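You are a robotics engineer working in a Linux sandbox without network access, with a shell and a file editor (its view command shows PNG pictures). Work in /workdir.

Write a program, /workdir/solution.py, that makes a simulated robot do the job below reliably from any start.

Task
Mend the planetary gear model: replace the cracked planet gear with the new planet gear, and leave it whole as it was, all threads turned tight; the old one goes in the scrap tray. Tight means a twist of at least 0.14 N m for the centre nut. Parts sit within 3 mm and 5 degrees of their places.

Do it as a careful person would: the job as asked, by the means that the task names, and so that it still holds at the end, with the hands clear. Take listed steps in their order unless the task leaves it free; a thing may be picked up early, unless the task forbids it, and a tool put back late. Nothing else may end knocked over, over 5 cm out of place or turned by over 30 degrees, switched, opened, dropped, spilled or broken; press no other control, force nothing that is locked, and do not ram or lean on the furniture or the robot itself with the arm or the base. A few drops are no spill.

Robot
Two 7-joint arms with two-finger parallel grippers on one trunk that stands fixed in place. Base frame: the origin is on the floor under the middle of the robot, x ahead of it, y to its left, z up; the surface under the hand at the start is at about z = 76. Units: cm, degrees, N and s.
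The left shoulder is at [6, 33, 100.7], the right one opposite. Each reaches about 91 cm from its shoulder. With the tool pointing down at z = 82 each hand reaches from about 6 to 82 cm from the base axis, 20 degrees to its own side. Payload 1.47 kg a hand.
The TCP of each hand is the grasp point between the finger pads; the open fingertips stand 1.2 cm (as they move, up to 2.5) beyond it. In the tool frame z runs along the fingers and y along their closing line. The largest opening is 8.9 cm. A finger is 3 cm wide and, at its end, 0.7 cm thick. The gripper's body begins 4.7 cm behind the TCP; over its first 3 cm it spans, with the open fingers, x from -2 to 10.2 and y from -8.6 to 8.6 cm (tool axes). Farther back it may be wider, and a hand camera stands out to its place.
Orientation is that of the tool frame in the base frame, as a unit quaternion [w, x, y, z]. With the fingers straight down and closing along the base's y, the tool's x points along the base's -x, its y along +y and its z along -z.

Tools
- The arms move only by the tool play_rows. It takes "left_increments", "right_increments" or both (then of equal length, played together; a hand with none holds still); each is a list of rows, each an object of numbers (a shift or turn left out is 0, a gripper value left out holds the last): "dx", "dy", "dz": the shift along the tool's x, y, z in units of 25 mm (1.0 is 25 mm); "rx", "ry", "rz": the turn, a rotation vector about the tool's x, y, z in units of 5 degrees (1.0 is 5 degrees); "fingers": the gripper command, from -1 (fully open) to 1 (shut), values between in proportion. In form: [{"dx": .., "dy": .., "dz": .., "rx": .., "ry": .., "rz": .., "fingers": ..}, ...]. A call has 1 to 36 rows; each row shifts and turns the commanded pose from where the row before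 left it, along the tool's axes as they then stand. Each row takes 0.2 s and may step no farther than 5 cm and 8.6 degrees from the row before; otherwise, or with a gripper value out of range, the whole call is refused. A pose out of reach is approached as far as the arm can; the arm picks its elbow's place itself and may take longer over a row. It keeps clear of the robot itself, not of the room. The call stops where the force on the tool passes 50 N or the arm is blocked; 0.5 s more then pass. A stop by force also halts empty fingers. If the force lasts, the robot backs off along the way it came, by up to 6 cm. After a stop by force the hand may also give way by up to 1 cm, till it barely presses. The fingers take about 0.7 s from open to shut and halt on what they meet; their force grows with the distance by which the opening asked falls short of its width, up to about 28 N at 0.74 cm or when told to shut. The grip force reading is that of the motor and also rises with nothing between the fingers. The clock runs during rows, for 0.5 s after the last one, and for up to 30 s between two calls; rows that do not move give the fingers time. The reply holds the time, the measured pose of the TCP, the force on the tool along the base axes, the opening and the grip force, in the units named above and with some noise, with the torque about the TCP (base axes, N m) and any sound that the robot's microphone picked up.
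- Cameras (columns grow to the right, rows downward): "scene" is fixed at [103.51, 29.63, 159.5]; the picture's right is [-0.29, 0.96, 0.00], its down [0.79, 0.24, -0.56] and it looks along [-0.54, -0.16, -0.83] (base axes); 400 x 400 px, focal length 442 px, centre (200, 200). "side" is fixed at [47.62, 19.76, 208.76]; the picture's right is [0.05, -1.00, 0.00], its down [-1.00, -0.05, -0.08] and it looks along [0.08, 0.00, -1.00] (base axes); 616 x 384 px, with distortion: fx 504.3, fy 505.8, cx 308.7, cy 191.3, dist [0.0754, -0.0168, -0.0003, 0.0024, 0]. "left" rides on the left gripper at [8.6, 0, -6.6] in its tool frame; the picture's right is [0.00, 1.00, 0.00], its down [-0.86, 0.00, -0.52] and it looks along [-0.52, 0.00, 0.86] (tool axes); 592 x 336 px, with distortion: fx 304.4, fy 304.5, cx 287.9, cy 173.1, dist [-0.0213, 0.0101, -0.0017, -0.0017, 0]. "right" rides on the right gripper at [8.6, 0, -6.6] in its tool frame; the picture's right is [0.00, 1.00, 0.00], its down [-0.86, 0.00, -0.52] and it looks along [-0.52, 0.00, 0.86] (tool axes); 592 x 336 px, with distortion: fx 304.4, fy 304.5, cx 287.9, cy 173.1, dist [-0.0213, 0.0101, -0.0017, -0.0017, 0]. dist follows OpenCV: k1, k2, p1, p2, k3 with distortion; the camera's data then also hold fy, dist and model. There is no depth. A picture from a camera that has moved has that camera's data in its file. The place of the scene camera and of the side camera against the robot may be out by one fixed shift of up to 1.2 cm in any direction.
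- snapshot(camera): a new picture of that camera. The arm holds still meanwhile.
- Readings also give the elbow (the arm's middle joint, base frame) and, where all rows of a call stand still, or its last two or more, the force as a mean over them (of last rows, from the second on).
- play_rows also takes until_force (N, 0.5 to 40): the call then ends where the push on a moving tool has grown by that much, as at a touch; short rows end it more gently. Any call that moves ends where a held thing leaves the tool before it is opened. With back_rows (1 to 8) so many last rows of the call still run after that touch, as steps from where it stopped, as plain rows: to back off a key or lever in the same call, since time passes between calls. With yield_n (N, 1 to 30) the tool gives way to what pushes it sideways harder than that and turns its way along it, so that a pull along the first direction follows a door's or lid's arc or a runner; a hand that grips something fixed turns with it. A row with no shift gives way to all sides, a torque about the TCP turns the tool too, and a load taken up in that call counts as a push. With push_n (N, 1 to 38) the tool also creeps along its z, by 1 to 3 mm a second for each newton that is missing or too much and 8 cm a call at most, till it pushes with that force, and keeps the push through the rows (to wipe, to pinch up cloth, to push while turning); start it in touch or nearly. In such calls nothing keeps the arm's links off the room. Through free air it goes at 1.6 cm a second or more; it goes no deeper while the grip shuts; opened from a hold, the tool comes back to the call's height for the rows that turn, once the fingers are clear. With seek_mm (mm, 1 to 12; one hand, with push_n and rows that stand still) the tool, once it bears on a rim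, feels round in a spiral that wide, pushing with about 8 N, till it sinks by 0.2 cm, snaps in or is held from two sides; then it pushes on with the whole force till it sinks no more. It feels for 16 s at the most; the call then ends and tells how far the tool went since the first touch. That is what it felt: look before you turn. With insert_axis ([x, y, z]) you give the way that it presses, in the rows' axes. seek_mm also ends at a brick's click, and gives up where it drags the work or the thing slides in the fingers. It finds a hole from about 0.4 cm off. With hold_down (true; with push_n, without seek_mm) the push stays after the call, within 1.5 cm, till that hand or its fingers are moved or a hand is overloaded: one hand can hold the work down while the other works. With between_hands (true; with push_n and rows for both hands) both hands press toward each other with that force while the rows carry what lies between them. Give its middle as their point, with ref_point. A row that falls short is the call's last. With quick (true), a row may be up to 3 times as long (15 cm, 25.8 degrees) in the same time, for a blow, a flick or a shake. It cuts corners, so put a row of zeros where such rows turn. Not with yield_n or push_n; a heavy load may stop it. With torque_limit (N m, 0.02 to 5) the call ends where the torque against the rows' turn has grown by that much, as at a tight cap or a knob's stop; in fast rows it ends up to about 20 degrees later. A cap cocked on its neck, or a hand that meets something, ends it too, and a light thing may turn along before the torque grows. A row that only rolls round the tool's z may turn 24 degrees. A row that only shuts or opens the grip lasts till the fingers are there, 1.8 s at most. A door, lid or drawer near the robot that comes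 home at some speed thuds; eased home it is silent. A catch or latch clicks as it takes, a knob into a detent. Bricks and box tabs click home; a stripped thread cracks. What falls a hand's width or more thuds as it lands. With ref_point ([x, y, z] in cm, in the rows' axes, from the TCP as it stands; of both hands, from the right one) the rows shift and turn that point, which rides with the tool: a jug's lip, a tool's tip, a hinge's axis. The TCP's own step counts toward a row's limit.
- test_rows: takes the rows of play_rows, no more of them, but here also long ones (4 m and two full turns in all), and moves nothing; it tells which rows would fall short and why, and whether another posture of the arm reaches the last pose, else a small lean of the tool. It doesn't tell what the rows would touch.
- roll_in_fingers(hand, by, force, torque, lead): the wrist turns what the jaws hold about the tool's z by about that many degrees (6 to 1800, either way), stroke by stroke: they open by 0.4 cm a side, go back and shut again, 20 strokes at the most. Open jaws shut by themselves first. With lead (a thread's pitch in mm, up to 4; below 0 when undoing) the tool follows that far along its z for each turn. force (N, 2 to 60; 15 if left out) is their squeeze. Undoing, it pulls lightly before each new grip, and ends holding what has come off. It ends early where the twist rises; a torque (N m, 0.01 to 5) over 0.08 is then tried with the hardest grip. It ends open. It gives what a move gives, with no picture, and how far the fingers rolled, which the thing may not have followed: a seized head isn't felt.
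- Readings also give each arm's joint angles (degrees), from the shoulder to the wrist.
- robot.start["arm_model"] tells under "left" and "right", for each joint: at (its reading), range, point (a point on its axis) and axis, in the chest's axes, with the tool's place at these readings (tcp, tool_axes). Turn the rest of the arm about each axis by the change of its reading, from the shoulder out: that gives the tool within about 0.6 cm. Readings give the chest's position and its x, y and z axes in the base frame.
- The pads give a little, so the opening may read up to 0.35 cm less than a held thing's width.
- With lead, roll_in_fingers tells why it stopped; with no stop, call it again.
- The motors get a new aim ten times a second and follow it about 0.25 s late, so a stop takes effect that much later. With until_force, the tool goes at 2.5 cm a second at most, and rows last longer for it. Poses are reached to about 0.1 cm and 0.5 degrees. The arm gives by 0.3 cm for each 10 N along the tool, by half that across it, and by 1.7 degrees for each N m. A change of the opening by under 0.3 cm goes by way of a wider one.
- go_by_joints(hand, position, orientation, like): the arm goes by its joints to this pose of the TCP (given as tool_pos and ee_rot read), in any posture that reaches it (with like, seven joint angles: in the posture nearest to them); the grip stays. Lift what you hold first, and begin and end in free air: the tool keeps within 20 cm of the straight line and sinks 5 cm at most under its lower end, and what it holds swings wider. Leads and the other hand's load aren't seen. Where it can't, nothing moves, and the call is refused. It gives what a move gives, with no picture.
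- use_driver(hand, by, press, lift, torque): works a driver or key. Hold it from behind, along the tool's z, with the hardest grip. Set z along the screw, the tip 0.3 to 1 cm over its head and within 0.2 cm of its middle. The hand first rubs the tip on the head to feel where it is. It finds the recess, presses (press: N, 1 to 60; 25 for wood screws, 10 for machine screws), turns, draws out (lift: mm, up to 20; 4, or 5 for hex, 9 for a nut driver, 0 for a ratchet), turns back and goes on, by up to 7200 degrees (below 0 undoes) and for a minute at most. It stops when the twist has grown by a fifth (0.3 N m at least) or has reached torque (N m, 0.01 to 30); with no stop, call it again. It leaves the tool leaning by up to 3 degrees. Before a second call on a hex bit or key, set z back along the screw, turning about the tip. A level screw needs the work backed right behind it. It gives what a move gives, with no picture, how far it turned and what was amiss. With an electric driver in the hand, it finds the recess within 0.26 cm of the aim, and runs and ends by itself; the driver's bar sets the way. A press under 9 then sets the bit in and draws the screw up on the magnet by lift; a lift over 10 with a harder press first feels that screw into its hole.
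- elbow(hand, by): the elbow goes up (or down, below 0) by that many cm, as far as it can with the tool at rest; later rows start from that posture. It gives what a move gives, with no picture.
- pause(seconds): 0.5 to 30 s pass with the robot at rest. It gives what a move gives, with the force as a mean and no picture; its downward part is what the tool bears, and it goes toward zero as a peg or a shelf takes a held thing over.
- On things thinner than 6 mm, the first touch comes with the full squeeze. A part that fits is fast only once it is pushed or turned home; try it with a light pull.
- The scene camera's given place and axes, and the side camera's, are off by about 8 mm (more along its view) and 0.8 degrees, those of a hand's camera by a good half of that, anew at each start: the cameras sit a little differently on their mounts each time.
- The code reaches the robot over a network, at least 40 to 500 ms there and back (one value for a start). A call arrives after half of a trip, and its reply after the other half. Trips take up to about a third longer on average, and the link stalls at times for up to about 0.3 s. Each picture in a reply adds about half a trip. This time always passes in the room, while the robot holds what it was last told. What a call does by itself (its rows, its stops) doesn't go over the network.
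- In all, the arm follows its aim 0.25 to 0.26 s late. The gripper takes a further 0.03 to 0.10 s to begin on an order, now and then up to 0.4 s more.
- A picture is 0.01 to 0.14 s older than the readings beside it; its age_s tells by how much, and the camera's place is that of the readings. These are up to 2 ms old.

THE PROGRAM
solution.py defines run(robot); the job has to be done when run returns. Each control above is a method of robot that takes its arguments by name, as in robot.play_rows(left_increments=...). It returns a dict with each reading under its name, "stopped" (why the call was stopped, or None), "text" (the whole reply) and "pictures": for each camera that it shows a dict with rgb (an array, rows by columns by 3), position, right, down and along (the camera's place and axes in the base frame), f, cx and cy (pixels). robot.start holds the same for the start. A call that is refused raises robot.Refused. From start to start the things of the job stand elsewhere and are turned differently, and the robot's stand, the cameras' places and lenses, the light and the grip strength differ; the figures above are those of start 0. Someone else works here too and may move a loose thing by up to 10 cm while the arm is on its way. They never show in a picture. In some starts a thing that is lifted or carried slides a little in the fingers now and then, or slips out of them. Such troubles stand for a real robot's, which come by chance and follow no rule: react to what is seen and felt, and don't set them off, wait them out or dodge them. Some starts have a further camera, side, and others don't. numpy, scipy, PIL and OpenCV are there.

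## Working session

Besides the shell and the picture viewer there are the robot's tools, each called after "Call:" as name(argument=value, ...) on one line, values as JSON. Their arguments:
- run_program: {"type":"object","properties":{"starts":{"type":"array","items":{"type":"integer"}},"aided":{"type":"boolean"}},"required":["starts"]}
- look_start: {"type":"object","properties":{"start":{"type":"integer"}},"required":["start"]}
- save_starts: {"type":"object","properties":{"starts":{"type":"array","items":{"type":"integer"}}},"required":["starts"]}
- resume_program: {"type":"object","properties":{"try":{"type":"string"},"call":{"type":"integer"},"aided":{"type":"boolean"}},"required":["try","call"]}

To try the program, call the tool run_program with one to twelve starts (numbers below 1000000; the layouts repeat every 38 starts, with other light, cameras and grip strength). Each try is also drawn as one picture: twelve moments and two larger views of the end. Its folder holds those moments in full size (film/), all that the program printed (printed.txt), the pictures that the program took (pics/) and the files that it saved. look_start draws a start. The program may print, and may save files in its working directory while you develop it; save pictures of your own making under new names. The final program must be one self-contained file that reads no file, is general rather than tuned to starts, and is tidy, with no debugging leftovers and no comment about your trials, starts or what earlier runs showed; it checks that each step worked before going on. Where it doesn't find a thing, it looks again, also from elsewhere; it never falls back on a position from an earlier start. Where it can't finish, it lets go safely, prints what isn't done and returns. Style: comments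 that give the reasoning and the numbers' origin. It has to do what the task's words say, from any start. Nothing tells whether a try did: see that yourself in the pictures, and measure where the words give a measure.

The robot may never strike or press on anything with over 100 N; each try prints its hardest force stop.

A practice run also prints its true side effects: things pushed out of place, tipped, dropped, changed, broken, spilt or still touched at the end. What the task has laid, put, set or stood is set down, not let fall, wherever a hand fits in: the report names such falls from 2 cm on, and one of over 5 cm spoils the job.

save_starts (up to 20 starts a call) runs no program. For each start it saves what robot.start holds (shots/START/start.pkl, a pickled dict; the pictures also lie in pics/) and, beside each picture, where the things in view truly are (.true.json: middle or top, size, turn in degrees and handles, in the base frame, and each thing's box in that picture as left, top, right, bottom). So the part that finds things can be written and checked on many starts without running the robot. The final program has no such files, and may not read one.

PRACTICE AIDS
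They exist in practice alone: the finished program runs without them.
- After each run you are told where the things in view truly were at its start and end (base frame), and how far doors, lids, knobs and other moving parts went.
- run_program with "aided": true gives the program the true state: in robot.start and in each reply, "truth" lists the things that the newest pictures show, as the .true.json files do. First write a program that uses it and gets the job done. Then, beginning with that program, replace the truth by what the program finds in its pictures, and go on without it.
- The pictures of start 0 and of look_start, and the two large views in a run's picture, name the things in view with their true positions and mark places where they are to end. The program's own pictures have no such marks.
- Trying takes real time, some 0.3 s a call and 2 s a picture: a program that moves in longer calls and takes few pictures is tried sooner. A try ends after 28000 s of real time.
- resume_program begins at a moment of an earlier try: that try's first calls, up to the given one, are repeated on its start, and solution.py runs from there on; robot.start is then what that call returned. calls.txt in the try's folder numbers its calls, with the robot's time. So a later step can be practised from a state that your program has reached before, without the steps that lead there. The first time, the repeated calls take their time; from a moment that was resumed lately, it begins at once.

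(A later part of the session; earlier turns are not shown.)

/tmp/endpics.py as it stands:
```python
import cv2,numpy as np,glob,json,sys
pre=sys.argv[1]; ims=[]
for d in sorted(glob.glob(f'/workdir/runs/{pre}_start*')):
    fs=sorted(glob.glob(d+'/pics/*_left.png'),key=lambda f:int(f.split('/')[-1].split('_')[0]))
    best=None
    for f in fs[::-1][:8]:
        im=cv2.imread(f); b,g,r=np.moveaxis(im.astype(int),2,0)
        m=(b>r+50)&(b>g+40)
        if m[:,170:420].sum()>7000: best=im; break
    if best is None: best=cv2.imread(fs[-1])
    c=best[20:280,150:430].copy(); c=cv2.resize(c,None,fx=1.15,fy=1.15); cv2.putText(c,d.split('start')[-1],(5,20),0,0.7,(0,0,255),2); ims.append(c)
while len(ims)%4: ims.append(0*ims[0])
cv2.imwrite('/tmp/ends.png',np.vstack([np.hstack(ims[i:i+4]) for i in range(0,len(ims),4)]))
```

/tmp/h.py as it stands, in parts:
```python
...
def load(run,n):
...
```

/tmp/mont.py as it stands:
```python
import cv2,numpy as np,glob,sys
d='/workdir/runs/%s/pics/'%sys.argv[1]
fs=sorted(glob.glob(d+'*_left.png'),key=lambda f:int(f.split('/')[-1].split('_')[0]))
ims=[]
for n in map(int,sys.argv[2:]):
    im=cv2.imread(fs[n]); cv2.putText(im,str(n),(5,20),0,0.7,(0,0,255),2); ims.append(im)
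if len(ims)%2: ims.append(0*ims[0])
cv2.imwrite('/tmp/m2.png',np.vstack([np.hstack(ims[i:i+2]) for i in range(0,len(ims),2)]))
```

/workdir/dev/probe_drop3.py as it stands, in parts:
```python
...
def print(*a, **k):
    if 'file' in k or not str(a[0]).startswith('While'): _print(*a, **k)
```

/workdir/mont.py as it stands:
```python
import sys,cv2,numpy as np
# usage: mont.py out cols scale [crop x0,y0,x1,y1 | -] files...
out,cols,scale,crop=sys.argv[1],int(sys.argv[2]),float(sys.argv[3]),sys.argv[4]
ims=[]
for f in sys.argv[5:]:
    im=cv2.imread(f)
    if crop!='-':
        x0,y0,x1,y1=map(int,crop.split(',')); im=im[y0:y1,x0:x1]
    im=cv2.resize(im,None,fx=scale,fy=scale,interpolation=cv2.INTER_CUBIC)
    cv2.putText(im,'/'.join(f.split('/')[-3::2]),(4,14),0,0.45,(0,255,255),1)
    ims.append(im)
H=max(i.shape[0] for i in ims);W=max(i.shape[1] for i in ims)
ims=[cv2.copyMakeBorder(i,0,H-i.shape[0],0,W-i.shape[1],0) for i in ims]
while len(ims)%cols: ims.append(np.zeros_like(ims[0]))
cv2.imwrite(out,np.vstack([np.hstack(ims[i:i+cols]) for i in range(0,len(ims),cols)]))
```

View /tmp/ends.png

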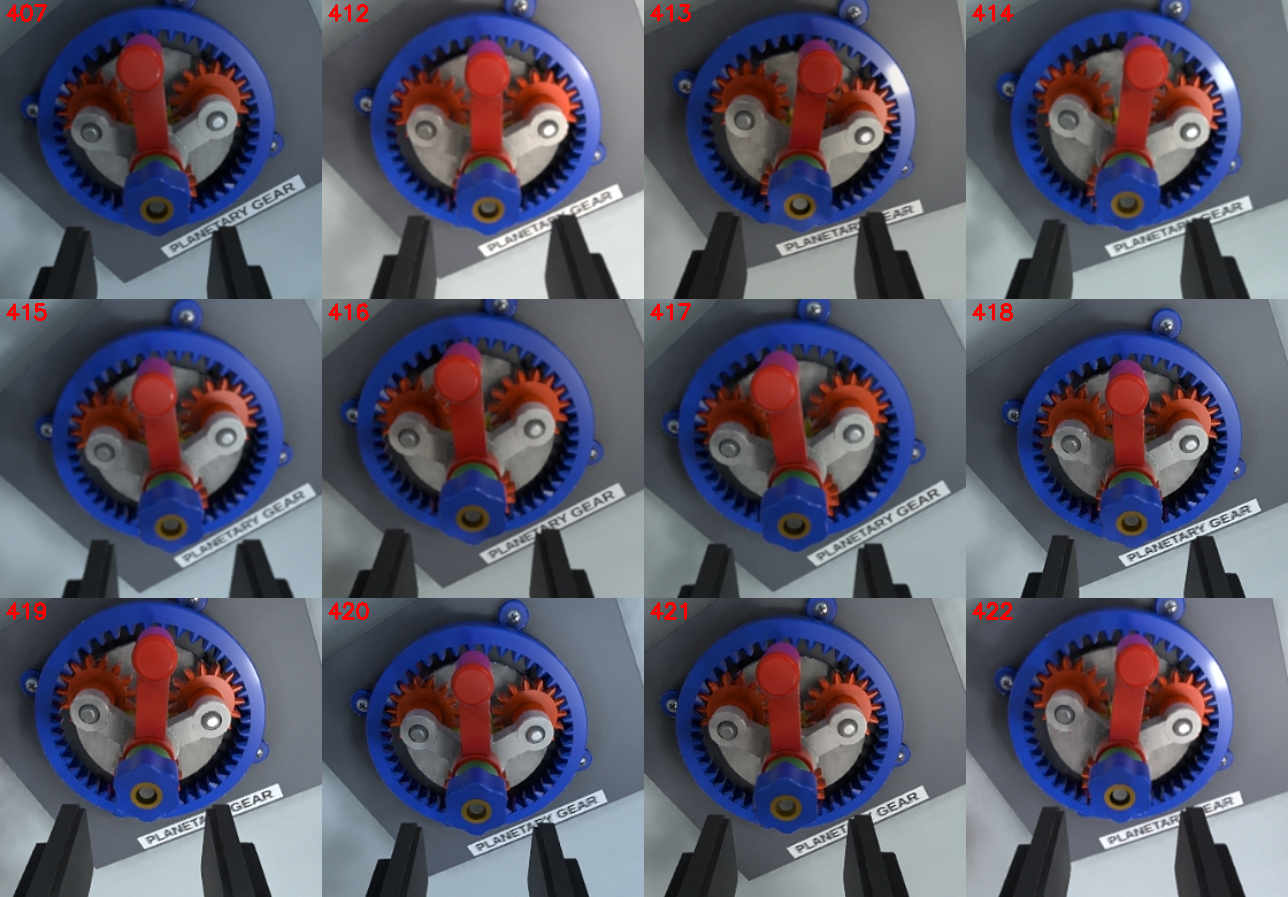

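Call:
run_program(starts=[423,424,425,426,427,428,429,430,431,432,433,434], aided=false)

```text
start 423: the program ran to its end; ended at 996 s after 649 calls; force stops 0; side effects: none; picture: runs/048_start423/film.png
truly, at the start (base frame, cm): planet carrier middle [66.8, 16.0, 80.3], turned -90.0 degrees; sun gear middle [66.8, 16.0, 81.3], turned -90.0 degrees; planet gear middle [63.1, -9.5, 77.2], turned -61.0 degrees; planet gear middle [69.7, 17.7, 80.0], turned -42.0 degrees; planet gear middle [63.9, 17.7, 80.1], turned 174.0 degrees; three-armed spider middle [66.8, 15.1, 81.7], turned -90.0 degrees; sun crank middle [68.8, 14.8, 84.2], turned -30.0 degrees; crank collar middle [66.8, 16.0, 84.3], turned -90.0 degrees; centre nut middle [66.8, 16.0, 85.6], turned -90.0 degrees; cracked planet gear middle [66.8, 12.6, 80.0], turned 102.0 degrees; scrap tray top [73.0, 36.3, 76.4], turned -70.0 degrees; dust cloth middle [56.2, -30.2, 76.1]
truly, at the end (base frame, cm): planet carrier middle [66.8, 16.0, 80.3], turned -90.0 degrees; sun gear middle [66.8, 16.0, 81.3], turned -90.0 degrees; planet gear middle [66.8, 12.6, 80.1], turned -138.0 degrees; planet gear middle [69.8, 17.7, 80.0], turned -42.0 degrees; planet gear middle [63.9, 17.7, 80.1], turned 174.0 degrees; three-armed spider middle [66.8, 15.2, 81.7], turned -90.0 degrees; sun crank middle [68.9, 14.8, 84.2], turned -30.0 degrees; crank collar middle [66.8, 16.0, 84.3], turned -85.0 degrees; centre nut middle [66.8, 16.0, 85.6], turned -148.0 degrees; cracked planet gear middle [73.4, 36.2, 77.5], turned 102.0 degrees; scrap tray top [73.0, 36.3, 76.4], turned -70.0 degrees; scrap tray middle [73.0, 36.3, 77.5], turned -70.0 degrees; planetary gear board middle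 [66.0, 16.0, 81.0], turned -90.0 degrees; dust cloth middle [56.2, -30.2, 76.1]
While putting the crank collar on: the fingers missed the crank collar; trying again.
The nut is tight, at a twist of 0.23 N m.
The gear model is mended.

start 424: the program ran to its end; ended at 1004 s after 643 calls; force stops 0; side effects: none; picture: runs/048_start424/film.png
truly, at the start (base frame, cm): planet carrier middle [71.8, 26.0, 80.3], turned -90.0 degrees; sun gear middle [71.8, 26.0, 81.3], turned -90.0 degrees; planet gear middle [69.0, 0.5, 77.2], turned 140.0 degrees; planet gear middle [74.7, 27.7, 80.0], turned -42.0 degrees; planet gear middle [68.9, 27.7, 80.1], turned 174.0 degrees; three-armed spider middle [71.8, 25.1, 81.7], turned -90.0 degrees; sun crank middle [73.8, 24.8, 84.2], turned -30.0 degrees; crank collar middle [71.8, 26.0, 84.3], turned -90.0 degrees; centre nut middle [71.8, 26.0, 85.6], turned -90.0 degrees; cracked planet gear middle [71.8, 22.6, 80.0], turned 102.0 degrees; scrap tray top [77.7, 46.0, 76.4], turned -100.0 degrees; dust cloth middle [61.2, -20.2, 76.1]; planetary gear board middle [71.0, 26.0, 81.0], turned -90.0 degrees
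truly, at the end (base frame, cm): planet carrier middle [71.8, 26.0, 80.3], turned -90.0 degrees; sun gear middle [71.8, 26.0, 81.3], turned -91.0 degrees; planet gear middle [71.8, 22.6, 80.0], turned 55.0 degrees; planet gear middle [74.8, 27.6, 80.0], turned -42.0 degrees; planet gear middle [68.9, 27.7, 80.1], turned 174.0 degrees; three-armed spider middle [71.8, 25.1, 81.7], turned -90.0 degrees; sun crank middle [73.9, 24.8, 84.2], turned -31.0 degrees; crank collar middle [71.8, 26.0, 84.3], turned -89.0 degrees; centre nut middle [71.8, 26.0, 85.6], turned -89.0 degrees; cracked planet gear middle [76.3, 45.7, 77.5], turned -156.0 degrees; scrap tray top [77.7, 46.0, 76.4], turned -100.0 degrees; scrap tray middle [77.7, 46.0, 77.5], turned -100.0 degrees; planetary gear board middle [71.0, 26.0, 81.0], turned -90.0 degrees
truly, parts that move: cam follower slides from -40 (shut) to 12 (open) mm: -0.6 at the start, -0.6 to -0.6 on the way, -0.6 at the end
The nut is tight, at a twist of 0.24 N m.
The gear model is mended.

start 425: the program ran to its end; ended at 1223 s after 636 calls; force stops 0; side effects: none; picture: runs/048_start425/film.png
truly, at the start (base frame, cm): planet carrier middle [61.8, 16.0, 80.3], turned -90.0 degrees; sun gear middle [61.8, 16.0, 81.3], turned -90.0 degrees; planet gear middle [60.4, 0.3, 77.2], turned -144.0 degrees; planet gear middle [64.7, 17.7, 80.0], turned -42.0 degrees; planet gear middle [58.9, 17.7, 80.1], turned 174.0 degrees; three-armed spider middle [61.8, 15.1, 81.7], turned -90.0 degrees; sun crank middle [63.8, 14.8, 84.2], turned -30.0 degrees; crank collar middle [61.8, 16.0, 84.3], turned -90.0 degrees; centre nut middle [61.8, 16.0, 85.6], turned -90.0 degrees; cracked planet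 gear middle [61.8, 12.6, 80.0], turned 102.0 degrees; scrap tray top [69.7, 38.8, 76.4], turned -75.0 degrees; scrap tray middle [69.7, 38.8, 77.5], turned -75.0 degrees; planetary gear board middle [61.0, 16.0, 81.0], turned -90.0 degrees
truly, at the end (base frame, cm): planet carrier middle [61.8, 15.9, 80.3], turned -90.0 degrees; sun gear middle [61.8, 15.9, 81.3], turned -91.0 degrees; planet gear middle [61.8, 12.6, 80.0], turned 151.0 degrees; planet gear middle [64.7, 17.6, 80.0], turned -42.0 degrees; planet gear middle [58.9, 17.6, 80.1], turned 175.0 degrees; three-armed spider middle [61.8, 15.1, 81.7], turned -90.0 degrees; sun crank middle [63.9, 14.7, 84.2], turned -31.0 degrees; crank collar middle [61.8, 15.9, 84.3], turned -97.0 degrees; centre nut middle [61.8, 15.9, 85.6], turned -148.0 degrees; cracked planet gear middle [70.0, 38.9, 77.5], turned 103.0 degrees; scrap tray top [69.7, 38.8, 76.4], turned -75.0 degrees; scrap tray middle [69.7, 38.8, 77.5], turned -75.0 degrees; planetary gear board middle [61.0, 15.9, 81.0], turned -90.0 degrees; dust cloth middle [51.2, -30.2, 76.1]
The nut is tight, at a twist of 0.23 N m.
The gear model is mended.

start 426: the program ran to its end; ended at 1008 s after 652 calls; force stops 0; side effects: none; picture: runs/048_start426/film.png
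truly, at the start (base frame, cm): planet carrier middle [61.8, 16.0, 80.3], turned -90.0 degrees; sun gear middle [61.8, 16.0, 81.3], turned -90.0 degrees; planet gear middle [61.3, -1.6, 77.2], turned 6.0 degrees; planet gear middle [64.7, 17.7, 80.0], turned -42.0 degrees; planet gear middle [58.9, 17.7, 80.1], turned 174.0 degrees; three-armed spider middle [61.8, 15.1, 81.7], turned -90.0 degrees; sun crank middle [63.8, 14.8, 84.2], turned -30.0 degrees; crank collar middle [61.8, 16.0, 84.3], turned -90.0 degrees; centre nut middle [61.8, 16.0, 85.6], turned -90.0 degrees; cracked planet gear middle [61.8, 12.6, 80.0], turned 102.0 degrees; scrap tray top [73.7, 36.9, 76.4], turned -78.0 degrees; dust cloth middle [51.2, -30.2, 76.1]; planetary gear board middle [61.0, 16.0, 81.0], turned -90.0 degrees
truly, at the end (base frame, cm): planet carrier middle [61.9, 16.0, 80.3], turned -91.0 degrees; sun gear middle [61.9, 16.0, 81.3], turned -91.0 degrees; planet gear middle [61.9, 12.7, 80.0], turned -66.0 degrees; planet gear middle [64.9, 17.7, 80.0], turned -42.0 degrees; planet gear middle [59.0, 17.7, 80.1], turned 174.0 degrees; three-armed spider middle [61.9, 15.2, 81.7], turned -91.0 degrees; sun crank middle [63.9, 14.8, 84.2], turned -31.0 degrees; crank collar middle [61.9, 16.0, 84.3], turned -88.0 degrees; centre nut middle [61.9, 16.0, 85.6], turned -148.0 degrees; cracked planet gear middle [74.0, 37.0, 77.5], turned 103.0 degrees; scrap tray top [73.7, 36.9, 76.4], turned -78.0 degrees; scrap tray middle [73.7, 36.9, 77.5], turned -78.0 degrees; planetary gear board middle [61.1, 16.0, 81.0], turned -90.0 degrees; dust cloth middle [51.2, -30.2, 76.1]
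The nut is tight, at a twist of 0.33 N m.
The gear model is mended.

start 427: the program ran to its end; ended at 1409 s after 768 calls; force stops 0; side effects: none; picture: runs/048_start427/film.png
truly, at the start (base frame, cm): planet carrier middle [66.8, 16.0, 80.3], turned -90.0 degrees; sun gear middle [66.8, 16.0, 81.3], turned -90.0 degrees; planet gear middle [60.3, -9.9, 77.2], turned -10.0 degrees; planet gear middle [69.7, 17.7, 80.0], turned -42.0 degrees; planet gear middle [63.9, 17.7, 80.1], turned 174.0 degrees; three-armed spider middle [66.8, 15.2, 81.7], turned -90.0 degrees; sun crank middle [68.8, 14.8, 84.2], turned -30.0 degrees; crank collar middle [66.8, 16.0, 84.3], turned -90.0 degrees; centre nut middle [66.8, 16.0, 85.6], turned -90.0 degrees; cracked planet gear middle [66.8, 12.6, 80.0], turned 102.0 degrees; scrap tray top [65.6, 35.6, 76.4], turned -67.0 degrees; scrap tray middle [65.6, 35.6, 77.5], turned -67.0 degrees; planetary gear board middle [66.0, 16.0, 81.0], turned -90.0 degrees; dust cloth middle [56.2, -30.1, 76.1]
truly, at the end (base frame, cm): planet carrier middle [66.9, 16.0, 80.3], turned -90.0 degrees; sun gear middle [66.9, 16.0, 81.3], turned -90.0 degrees; planet gear middle [66.9, 12.6, 80.0], turned -66.0 degrees; planet gear middle [69.9, 17.7, 80.0], turned -42.0 degrees; planet gear middle [64.0, 17.7, 80.1], turned 174.0 degrees; three-armed spider middle [66.9, 15.2, 81.7], turned -90.0 degrees; sun crank middle [69.0, 14.8, 84.2], turned -30.0 degrees; crank collar middle [66.9, 16.0, 84.3], turned -85.0 degrees; centre nut middle [66.9, 16.0, 85.6], turned -146.0 degrees; cracked planet gear middle [65.7, 35.4, 77.5], turned 103.0 degrees; scrap tray top [65.6, 35.6, 76.4], turned -67.0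 degrees; scrap tray middle [65.6, 35.6, 77.5], turned -67.0 degrees; planetary gear board middle [66.1, 16.0, 81.0], turned -90.0 degrees; dust cloth middle [56.2, -30.1, 76.1]
The nut is tight, at a twist of 0.25 N m.
The gear model is mended.

start 428: the program ran to its end; ended at 986 s after 626 calls; force stops 0; side effects: none; picture: runs/048_start428/film.png
truly, at the start (base frame, cm): planet carrier middle [56.8, 16.0, 80.3], turned -90.0 degrees; sun gear middle [56.8, 16.0, 81.3], turned -90.0 degrees; planet gear middle [64.9, -10.3, 77.2], turned 138.0 degrees; planet gear middle [59.7, 17.7, 80.0], turned -42.0 degrees; planet gear middle [53.9, 17.7, 80.1], turned 174.0 degrees; three-armed spider middle [56.8, 15.2, 81.7], turned -90.0 degrees; sun crank middle [58.8, 14.8, 84.2], turned -30.0 degrees; crank collar middle [56.8, 16.0, 84.3], turned -90.0 degrees; centre nut middle [56.8, 16.0, 85.6], turned -90.0 degrees; cracked planet gear middle [56.8, 12.6, 80.0], turned 102.0 degrees; scrap tray top [73.1, 34.4, 76.4], turned -86.0 degrees; planetary gear board middle [56.0, 16.0, 81.0], turned -90.0 degrees; dust cloth middle [46.2, -30.1, 76.1]; scrap tray middle [73.1, 34.4, 77.5], turned -86.0 degrees
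truly, at the end (base frame, cm): planet carrier middle [56.9, 16.0, 80.3], turned -89.0 degrees; sun gear middle [56.9, 16.0, 81.3], turned -89.0 degrees; planet gear middle [56.9, 12.7, 80.0], turned 79.0 degrees; planet gear middle [59.8, 17.7, 80.0], turned -41.0 degrees; planet gear middle [53.9, 17.7, 80.1], turned 175.0 degrees; three-armed spider middle [56.9, 15.2, 81.7], turned -89.0 degrees; sun crank middle [58.9, 14.9, 84.2], turned -29.0 degrees; crank collar middle [56.9, 16.0, 84.3], turned -83.0 degrees; centre nut middle [56.8, 16.0, 85.6], turned -150.0 degrees; cracked planet gear middle [73.1, 34.5, 77.5], turned 103.0 degrees; scrap tray top [73.1, 34.4, 76.4], turned -86.0 degrees; scrap tray middle [73.1, 34.4, 77.5], turned -86.0 degrees; planetary gear board middle [56.0, 16.0, 81.0], turned -89.0 degrees; dust cloth middle [46.2, -30.1, 76.1]
The nut is tight, at a twist of 0.23 N m.
The gear model is mended.

start 429: the program ran to its end; ended at 936 s after 616 calls; force stops 0; side effects: none; picture: runs/048_start429/film.png
truly, at the start (base frame, cm): planet carrier middle [56.8, 16.0, 80.3], turned -90.0 degrees; sun gear middle [56.8, 16.0, 81.3], turned -90.0 degrees; planet gear middle [59.6, 0.2, 77.2], turned 79.0 degrees; planet gear middle [59.7, 17.7, 80.0], turned -42.0 degrees; planet gear middle [53.9, 17.7, 80.1], turned 174.0 degrees; three-armed spider middle [56.8, 15.1, 81.7], turned -90.0 degrees; sun crank middle [58.8, 14.8, 84.2], turned -30.0 degrees; crank collar middle [56.8, 16.0, 84.3], turned -90.0 degrees; centre nut middle [56.8, 16.0, 85.6], turned -90.0 degrees; cracked planet gear middle [56.8, 12.6, 80.0], turned 102.0 degrees; scrap tray top [63.4, 37.3, 76.4], turned -72.0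 degrees; dust cloth middle [46.2, -30.2, 76.1]; planetary gear board middle [56.0, 16.0, 81.0], turned -90.0 degrees; scrap tray middle [63.4, 37.3, 77.5], turned -72.0 degrees
truly, at the end (base frame, cm): planet carrier middle [56.8, 16.0, 80.3], turned -90.0 degrees; sun gear middle [56.8, 16.0, 81.3], turned -90.0 degrees; planet gear middle [56.8, 12.6, 80.0], turned 6.0 degrees; planet gear middle [59.7, 17.7, 80.0], turned -42.0 degrees; planet gear middle [53.9, 17.7, 80.1], turned 174.0 degrees; three-armed spider middle [56.8, 15.1, 81.7], turned -90.0 degrees; sun crank middle [58.9, 14.8, 84.2], turned -30.0 degrees; centre nut middle [56.8, 16.0, 85.6], turned -82.0 degrees; cracked planet gear middle [63.3, 37.3, 77.5], turned 103.0 degrees; scrap tray top [63.4, 37.3, 76.4], turned -72.0 degrees; scrap tray middle [63.4, 37.3, 77.5], turned -72.0 degrees; planetary gear board middle [56.0, 16.0, 81.0], turned -90.0 degrees; dust cloth middle [46.2, -30.2, 76.1]
The nut is tight, at a twist of 0.23 N m.
The gear model is mended.

start 430: the program ran to its end; ended at 1087 s after 676 calls; force stops 0; side effects: none; picture: runs/048_start430/film.png
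truly, at the start (base frame, cm): planet carrier middle [56.8, 16.0, 80.3], turned -90.0 degrees; sun gear middle [56.8, 16.0, 81.3], turned -90.0 degrees; planet gear middle [51.9, -5.8, 77.2], turned 113.0 degrees; planet gear middle [59.7, 17.7, 80.0], turned -42.0 degrees; planet gear middle [53.9, 17.7, 80.1], turned 174.0 degrees; three-armed spider middle [56.8, 15.1, 81.7], turned -90.0 degrees; sun crank middle [58.8, 14.8, 84.2], turned -30.0 degrees; crank collar middle [56.8, 16.0, 84.3], turned -90.0 degrees; centre nut middle [56.8, 16.0, 85.6], turned -90.0 degrees; cracked planet gear middle [56.8, 12.6, 80.0], turned 102.0 degrees; scrap tray top [55.8, 36.3, 76.4], turned -96.0 degrees; planetary gear board middle [56.0, 16.0, 81.0], turned -90.0 degrees; scrap tray middle [55.8, 36.3, 77.5], turned -96.0 degrees; dust cloth middle [46.2, -30.2, 76.1]
truly, at the end (base frame, cm): planet carrier middle [56.8, 16.0, 80.3], turned -90.0 degrees; sun gear middle [56.8, 16.0, 81.3], turned -90.0 degrees; planet gear middle [56.8, 12.6, 80.0], turned 55.0 degrees; planet gear middle [59.8, 17.6, 80.0], turned -42.0 degrees; planet gear middle [53.9, 17.6, 80.1], turned 174.0 degrees; three-armed spider middle [56.8, 15.1, 81.7], turned -91.0 degrees; sun crank middle [58.9, 14.8, 84.2], turned -30.0 degrees; centre nut middle [56.8, 16.0, 85.6], turned -26.0 degrees; cracked planet gear middle [55.9, 36.6, 77.5], turned 104.0 degrees; scrap tray top [55.8, 36.3, 76.4], turned -96.0 degrees; scrap tray middle [55.8, 36.3, 77.5], turned -96.0 degrees; planetary gear board middle [56.0, 16.0, 81.0], turned -90.0 degrees; dust cloth middle [46.2, -30.2, 76.1]
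truly, parts that move: cam crank turns from 0 (shut) to 360 (open) degrees: -0 at the start, -0 to -0 on the way, -0 at the end
While putting the new planet gear on: the fingers missed the new planet gear; trying again.
While screwing the nut on: the centre nut has slid in the fingers; trying again.
The nut is tight, at a twist of 0.29 N m.
The gear model is mended.

start 431: the program ran to its end; ended at 1245 s after 700 calls; force stops 0; side effects: none; picture: runs/048_start431/film.png
truly, at the start (base frame, cm): planet carrier middle [71.8, 16.0, 80.3], turned -90.0 degrees; sun gear middle [71.8, 16.0, 81.3], turned -90.0 degrees; planet gear middle [69.1, -0.6, 77.2], turned -55.0 degrees; planet gear middle [74.7, 17.7, 80.0], turned -42.0 degrees; planet gear middle [68.9, 17.7, 80.1], turned 174.0 degrees; three-armed spider middle [71.8, 15.1, 81.7], turned -90.0 degrees; sun crank middle [73.8, 14.8, 84.2], turned -30.0 degrees; crank collar middle [71.8, 16.0, 84.3], turned -90.0 degrees; centre nut middle [71.8, 16.0, 85.6], turned -90.0 degrees; cracked planet gear middle [71.8, 12.6, 80.0], turned 102.0 degrees; scrap tray top [71.3, 35.5, 76.4], turned -104.0 degrees; dust cloth middle [61.2, -30.2, 76.1]
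truly, at the end (base frame, cm): planet carrier middle [71.8, 16.0, 80.3], turned -89.0 degrees; sun gear middle [71.8, 16.0, 81.3], turned -88.0 degrees; planet gear middle [71.8, 12.7, 80.0], turned 174.0 degrees; planet gear middle [74.7, 17.7, 80.0], turned -43.0 degrees; planet gear middle [68.9, 17.7, 80.1], turned 174.0 degrees; three-armed spider middle [71.8, 15.2, 81.7], turned -89.0 degrees; sun crank middle [73.9, 14.9, 84.2], turned -28.0 degrees; crank collar middle [71.8, 16.0, 84.3], turned -98.0 degrees; centre nut middle [71.8, 16.0, 85.6], turned 32.0 degrees; cracked planet gear middle [71.4, 35.6, 77.5], turned 103.0 degrees; scrap tray top [71.3, 35.5, 76.4], turned -104.0 degrees; scrap tray middle [71.3, 35.5, 77.5], turned -104.0 degrees; planetary gear board middle [71.0, 16.0, 81.0], turned -90.0 degrees; dust cloth middle [61.2, -30.2, 76.1]
While putting the new planet gear on: the new planet gear has slid in the fingers; trying again.
While putting the crank collar on: the crank collar has slid in the fingers; trying again.
While screwing the nut on: the centre nut has slid in the fingers; trying again.
The nut is tight, at a twist of 0.23 N m.
The gear model is mended.

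start 432: the program ran to its end; ended at 1142 s after 649 calls; force stops 0; side effects: none; picture: runs/048_start432/film.png
truly, at the start (base frame, cm): planet carrier middle [56.8, 21.0, 80.3], turned -90.0 degrees; sun gear middle [56.8, 21.0, 81.3], turned -90.0 degrees; planet gear middle [62.6, -2.1, 77.2], turned -135.0 degrees; planet gear middle [59.7, 22.7, 80.0], turned -42.0 degrees; planet gear middle [53.9, 22.7, 80.1], turned 174.0 degrees; three-armed spider middle [56.8, 20.1, 81.7], turned -90.0 degrees; sun crank middle [58.8, 19.8, 84.2], turned -30.0 degrees; crank collar middle [56.8, 21.0, 84.3], turned -90.0 degrees; centre nut middle [56.8, 21.0, 85.6], turned -90.0 degrees; cracked planet gear middle [56.8, 17.6, 80.0], turned 102.0 degrees; scrap tray top [64.7, 40.1, 76.4], turned -76.0 degrees; dust cloth middle [46.2, -25.2, 76.1]; planetary gear board middle [56.0, 21.0, 81.0], turned -90.0 degrees; scrap tray middle [64.7, 40.1, 77.5], turned -76.0 degrees
truly, at the end (base frame, cm): planet carrier middle [56.9, 21.0, 80.3], turned -92.0 degrees; sun gear middle [56.9, 21.0, 81.3], turned -91.0 degrees; planet gear middle [56.8, 17.7, 80.0], turned 148.0 degrees; planet gear middle [59.8, 22.6, 80.0], turned -44.0 degrees; planet gear middle [54.0, 22.8, 80.1], turned 173.0 degrees; three-armed spider middle [56.8, 20.2, 81.7], turned -92.0 degrees; sun crank middle [58.9, 19.8, 84.2], turned -31.0 degrees; crank collar middle [56.9, 21.0, 84.3], turned -84.0 degrees; centre nut middle [56.9, 21.0, 85.6], turned -93.0 degrees; cracked planet gear middle [64.8, 40.1, 77.5], turned 103.0 degrees; scrap tray top [64.7, 40.1, 76.4], turned -76.0 degrees; scrap tray middle [64.7, 40.1, 77.5], turned -76.0 degrees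; planetary gear board middle [56.1, 21.0, 81.0], turned -91.0 degrees; dust cloth middle [46.2, -25.2, 76.1]
While putting the crank collar on: the fingers missed the crank collar; trying again.
The nut is tight, at a twist of 0.24 N m.
The gear model is mended.

start 433: the program ran to its end; ended at 1220 s after 658 calls; force stops 0; side effects: none; picture: runs/048_start433/film.png
truly, at the start (base frame, cm): planet carrier middle [61.8, 16.0, 80.3], turned -90.0 degrees; sun gear middle [61.8, 16.0, 81.3], turned -90.0 degrees; planet gear middle [63.5, -2.9, 77.2], turned -4.0 degrees; planet gear middle [64.7, 17.7, 80.0], turned -42.0 degrees; planet gear middle [58.9, 17.7, 80.1], turned 174.0 degrees; three-armed spider middle [61.8, 15.2, 81.7], turned -90.0 degrees; sun crank middle [63.8, 14.8, 84.2], turned -30.0 degrees; crank collar middle [61.8, 16.0, 84.3], turned -90.0 degrees; centre nut middle [61.8, 16.0, 85.6], turned -90.0 degrees; cracked planet gear middle [61.8, 12.6, 80.0], turned 102.0 degrees; scrap tray top [66.3, 37.2, 76.4], turned -56.0 degrees; dust cloth middle [51.2, -30.1, 76.1]; planetary gear board middle [61.0, 16.0, 81.0], turned -90.0 degrees; scrap tray middle [66.3, 37.2, 77.5], turned -56.0 degrees
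truly, at the end (base frame, cm): planet carrier middle [61.8, 16.0, 80.3], turned -90.0 degrees; sun gear middle [61.8, 16.0, 81.3], turned -91.0 degrees; planet gear middle [61.8, 12.6, 80.0], turned -66.0 degrees; planet gear middle [64.8, 17.7, 80.0], turned -42.0 degrees; planet gear middle [58.9, 17.7, 80.1], turned 174.0 degrees; three-armed spider middle [61.8, 15.2, 81.7], turned -90.0 degrees; sun crank middle [63.9, 14.8, 84.2], turned -31.0 degrees; crank collar middle [61.8, 16.0, 84.3], turned -91.0 degrees; centre nut middle [61.8, 16.0, 85.6], turned -89.0 degrees; cracked planet gear middle [66.4, 37.3, 77.5], turned 104.0 degrees; scrap tray top [66.3, 37.2, 76.4], turned -56.0 degrees; scrap tray middle [66.3, 37.2, 77.5], turned -56.0 degrees; planetary gear board middle [61.0, 16.0, 81.0], turned -90.0 degrees; dust cloth middle [51.2, -30.1, 76.1]
truly, parts that move: cam crank turns from 0 (shut) to 360 (open) degrees: -0 at the start, -0 to -0 on the way, -0 at the end; cam follower slides from -40 (shut) to 12 (open) mm: -0.6 at the start, -0.6 to -0.6 on the way, -0.6 at the end
While putting the crank collar on: the part has left the fingers; trying again.
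The nut is tight, at a twist of 0.31 N m.
The gear model is mended.

start 434: the program ran to its end; ended at 954 s after 625 calls; force stops 0; side effects: none; picture: runs/048_start434/film.png
truly, at the start (base frame, cm): planet carrier middle [56.8, 26.0, 80.3], turned -90.0 degrees; sun gear middle [56.8, 26.0, 81.3], turned -90.0 degrees; planet gear middle [56.9, 9.2, 77.2], turned -175.0 degrees; planet gear middle [59.7, 27.7, 80.0], turned -42.0 degrees; planet gear middle [53.9, 27.7, 80.1], turned 174.0 degrees; three-armed spider middle [56.8, 25.1, 81.7], turned -90.0 degrees; sun crank middle [58.8, 24.8, 84.2], turned -30.0 degrees; crank collar middle [56.8, 26.0, 84.3], turned -90.0 degrees; centre nut middle [56.8, 26.0, 85.6], turned -90.0 degrees; cracked planet gear middle [56.8, 22.6, 80.0], turned 102.0 degrees; scrap tray top [57.2, 49.5, 76.4], turned -63.0 degrees; scrap tray middle [57.2, 49.5, 77.5], turned -63.0 degrees; dust cloth middle [46.2, -20.2, 76.1]; planetary gear board middle [56.0, 26.0, 81.0], turned -90.0 degrees
truly, at the end (base frame, cm): planet carrier middle [56.8, 26.1, 80.3], turned -90.0 degrees; sun gear middle [56.9, 26.1, 81.3], turned -89.0 degrees; planet gear middle [56.9, 22.7, 80.0], turned 102.0 degrees; planet gear middle [59.8, 27.7, 80.0], turned -42.0 degrees; planet gear middle [53.9, 27.7, 80.1], turned 174.0 degrees; three-armed spider middle [56.8, 25.2, 81.7], turned -90.0 degrees; sun crank middle [59.0, 24.9, 84.2], turned -29.0 degrees; crank collar middle [56.9, 26.1, 84.3], turned -90.0 degrees; centre nut middle [56.9, 26.1, 85.6], turned -87.0 degrees; cracked planet gear middle [57.5, 49.7, 77.5], turned 102.0 degrees; scrap tray top [57.2, 49.5, 76.4], turned -63.0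 degrees; scrap tray middle [57.2, 49.5, 77.5], turned -63.0 degrees; planetary gear board middle [56.1, 26.1, 81.0], turned -90.0 degrees; dust cloth middle [46.2, -20.2, 76.1]; finished geneva sample middle [55.5, -58.0, 79.8], turned -90.0 degrees
The nut is tight, at a twist of 0.26 N m.
The gear model is mended.
```

```bash
cd /workdir && python /tmp/endpics.py 048 && cmp solution.py final_c.py && cmp solution.py runs/048_start434/solution.py && echo same && grep -H "While" runs/04[78]_start*/printed.txt | sed 's#runs/04._start##; s#/printed.txt##; s/; trying again.//' ; grep -h "twist" runs/04[78]_start*/printed.txt | awk '{print $9}' | sort | tr '\n' ' '; echo; grep -nE "note\(|dev_|# dev|open\(|truth|pickle|import os|start [0-9]" solution.py; python - <<'E'
import glob,json
for run in ('047_start421','048_start433'):
    fs=sorted(glob.glob(f'/workdir/runs/{run}/pics/*_left.json'))
    for i,f in list(enumerate(fs))[-36:-10]:
        j=json.load(open(f)); print(i,f.split('/')[-1][:3],[round(v) for v in j['position']],end='; ')
    print()
E
```

```text
same
407:While taking the crank collar off: the model has been moved
412:While putting the spider on: the left hand was stopped
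417:While putting the spider on: the fingers missed the spider
419:While putting the new planet gear on: the new planet gear needs another grip
419:While putting the new planet gear on: the new planet gear has slid in the fingers
419:While putting the spider on: the fingers missed the spider
419:While putting the spider on: the spider has slid in the fingers
421:While putting the new planet gear on: the new planet gear needs another grip
421:While putting the new planet gear on: the fingers missed the new planet gear
421:While putting the sun crank on: the part has left the fingers
421:While putting the sun crank on: the part has left the fingers
423:While putting the crank collar on: the fingers missed the crank collar
430:While putting the new planet gear on: the fingers missed the new planet gear
430:While screwing the nut on: the centre nut has slid in the fingers
431:While putting the new planet gear on: the new planet gear has slid in the fingers
431:While putting the crank collar on: the crank collar has slid in the fingers
431:While screwing the nut on: the centre nut has slid in the fingers
432:While putting the crank collar on: the fingers missed the crank collar
433:While putting the crank collar on: the part has left the fingers
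0.23 0.23 0.23 0.23 0.23 0.23 0.23 0.24 0.24 0.24 0.24 0.25 0.25 0.25 0.25 0.25 0.26 0.26 0.29 0.29 0.31 0.31 0.33 0.33 
50 398 [63, 13, 119]; 51 400 [75, 0, 97]; 52 409 [75, 2, 85]; 53 412 [75, 20, 93]; 54 430 [75, 21, 98]; 55 432 [75, 21, 98]; 56 435 [61, 30, 119]; 57 437 [71, 38, 98]; 58 445 [70, 34, 85]; 59 451 [74, 17, 98]; 60 455 [61, 30, 119]; 61 457 [57, 24, 98]; 62 459 [75, 35, 98]; 63 461 [56, 46, 98]; 64 474 [67, 30, 85]; 65 480 [73, 15, 98]; 66 483 [61, 30, 119]; 67 485 [57, 25, 98]; 68 487 [75, 37, 97]; 69 490 [56, 47, 98]; 70 502 [69, 36, 85]; 71 506 [74, 17, 96]; 72 521 [74, 17, 97]; 73 524 [55, 21, 118]; 74 526 [60, 16, 97]; 75 539 [60, 16, 85]; 
36 304 [62, 7, 98]; 37 307 [59, 8, 119]; 38 309 [71, -6, 98]; 39 319 [71, -7, 86]; 40 322 [62, 4, 93]; 41 337 [62, 4, 98]; 42 339 [62, 7, 98]; 43 342 [54, 9, 119]; 44 344 [62, -5, 98]; 45 354 [63, -2, 85]; 46 357 [70, 15, 93]; 47 369 [70, 16, 98]; 48 371 [70, 16, 98]; 49 374 [49, 18, 119]; 50 376 [53, 14, 98]; 51 383 [52, 13, 85]; 52 387 [69, 11, 96]; 53 405 [69, 12, 98]; 54 409 [51, 22, 119]; 55 411 [56, 23, 98]; 56 423 [56, 23, 85]; 57 433 [51, 22, 119]; 58 436 [39, 16, 98]; 59 438 [59, 24, 98]; 60 440 [42, 38, 98]; 61 452 [45, 34, 85]; 
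```

View /tmp/ends.png

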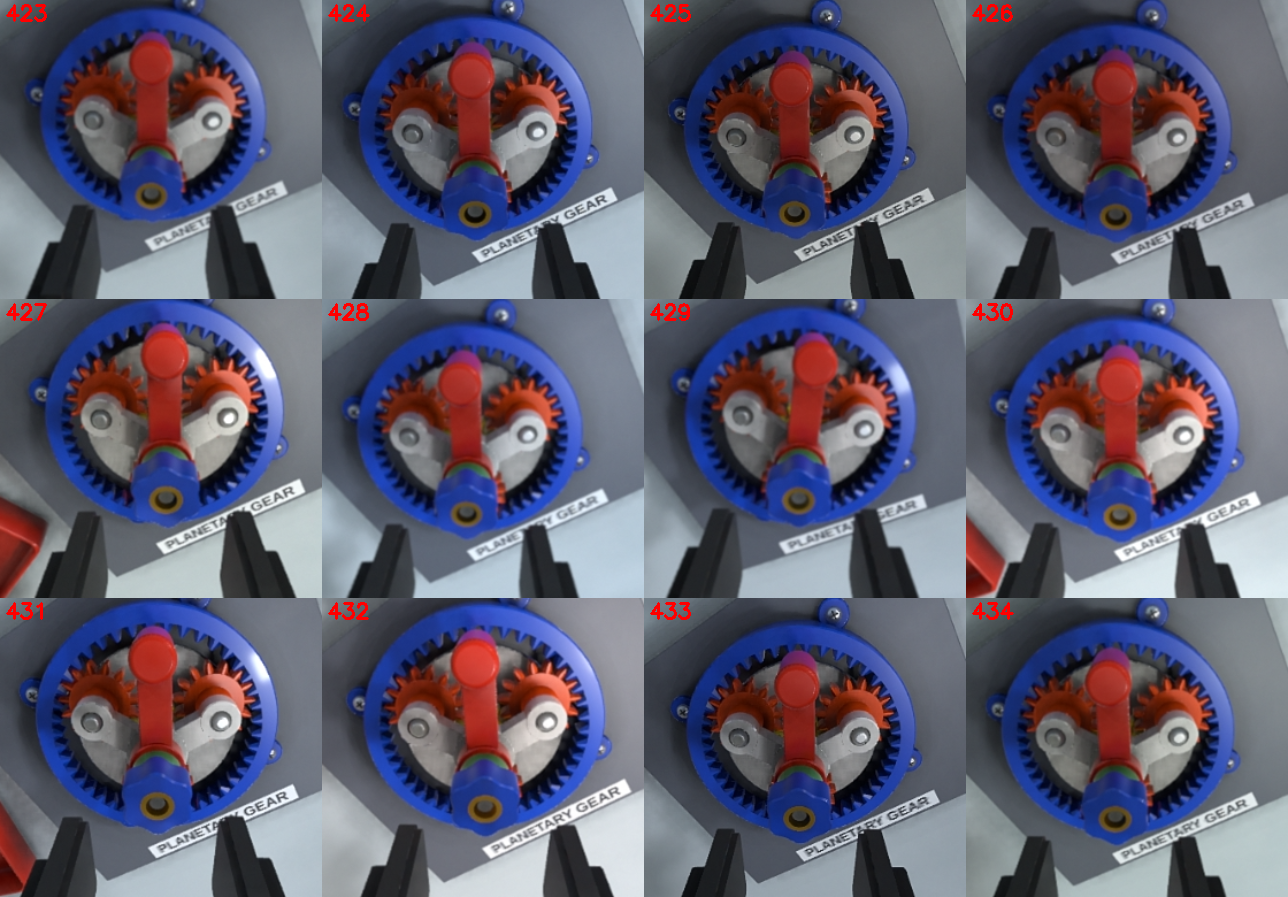

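```bash
cd /workdir && cmp solution.py runs/048_start434/solution.py && cmp solution.py runs/047_start407/solution.py && echo same; python - <<'E'
import glob,json
for run in ('048_start427','048_start429'):
    fs=sorted(glob.glob(f'/workdir/runs/{run}/pics/*_left.json'))
    n=[int(f.split('/')[-1].split('_')[0]) for f in fs]
    print(run,len(fs),[(i,b-a) for i,(a,b) in enumerate(zip(n,n[1:])) if b-a>14])
E
awk '{printf "%s:%s%s ", $1,$2, ($4=="snapshot"?"(S)":"")}' <(sed -n 318,350p runs/047_start412/calls.txt); python /tmp/mont.py 047_start412 54 55 56 57
```

```text
same
048_start427 67 [(15, 117), (40, 17), (46, 20), (52, 19), (57, 121), (62, 232)]
048_start429 67 [(15, 110), (46, 22), (52, 24), (57, 21), (62, 185)]
318:561.9(S) 319:577.9 320:580.2 321:580.3(S) 322:581.8 323:582.8 324:584.5 325:585.6 326:586.7 327:587.9 328:588.9 329:590.0 330:591.1 331:592.2 332:594.5 333:595.4 334:596.5 335:598.0 336:599.3 337:599.5(S) 338:601.3 339:601.5(S) 340:603.8 341:606.7 342:606.8(S) 343:609.8 344:610.0(S) 345:611.7 346:613.0 347:614.9 348:617.9 349:619.0 350:620.0 
```

View /tmp/m2.png

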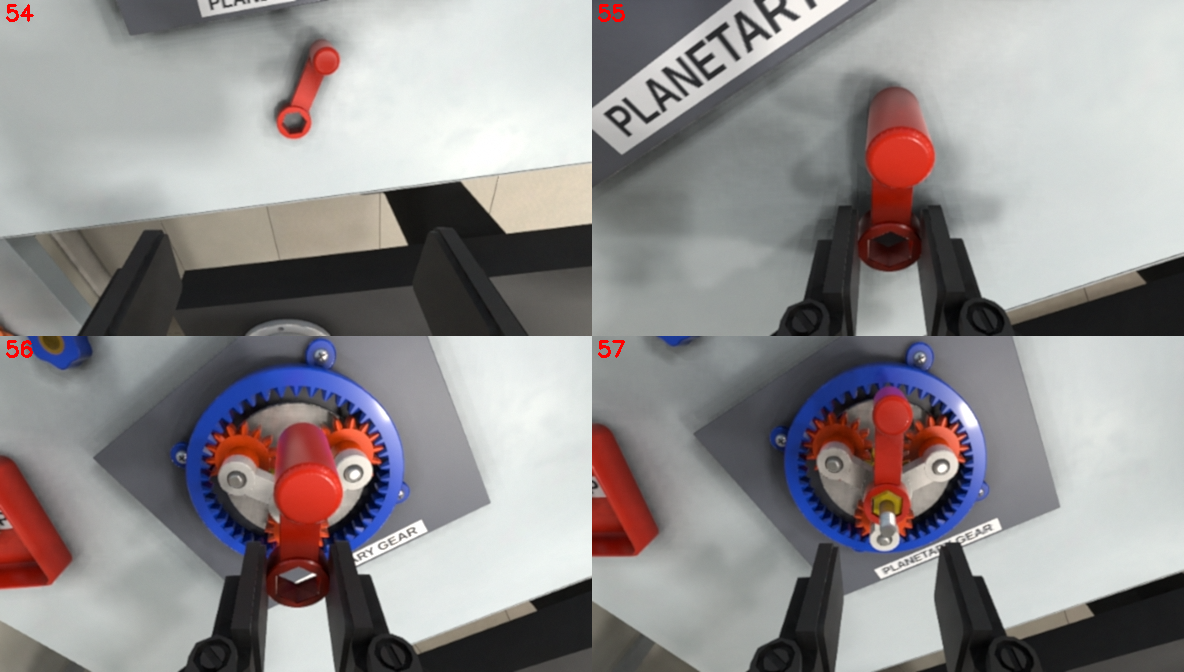

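```bash
cd /workdir && python /tmp/mont.py 047_start412 45 48 && cp /tmp/m2.png /tmp/a.png && python /tmp/mont.py 048_start427 55 56 57 58 && python -c "
import cv2,numpy as np
cv2.imwrite('/tmp/m3.png',np.vstack([cv2.imread('/tmp/a.png'),cv2.imread('/tmp/m2.png')]))"
```

```text
(no output)
```

View /tmp/m3.png

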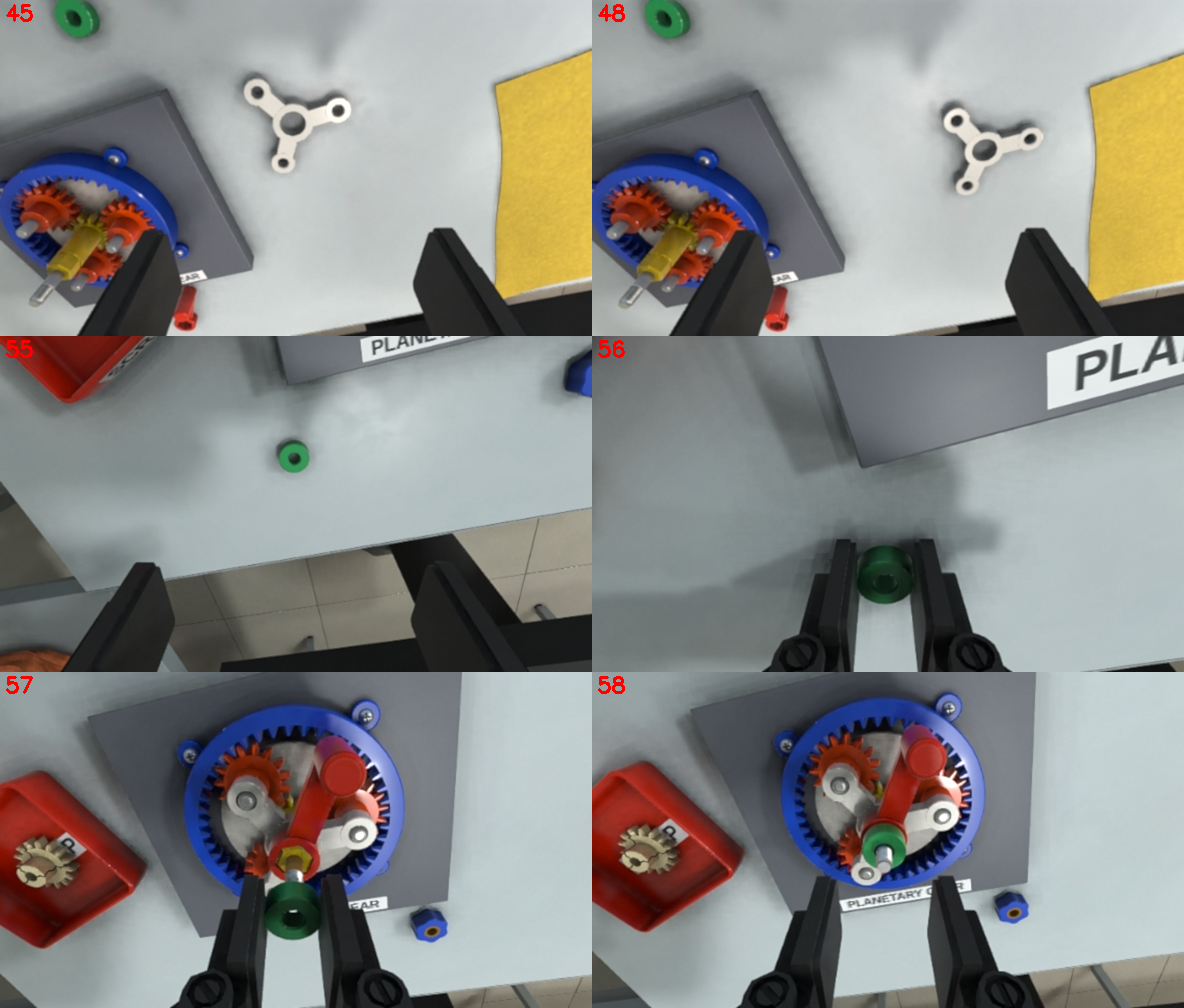

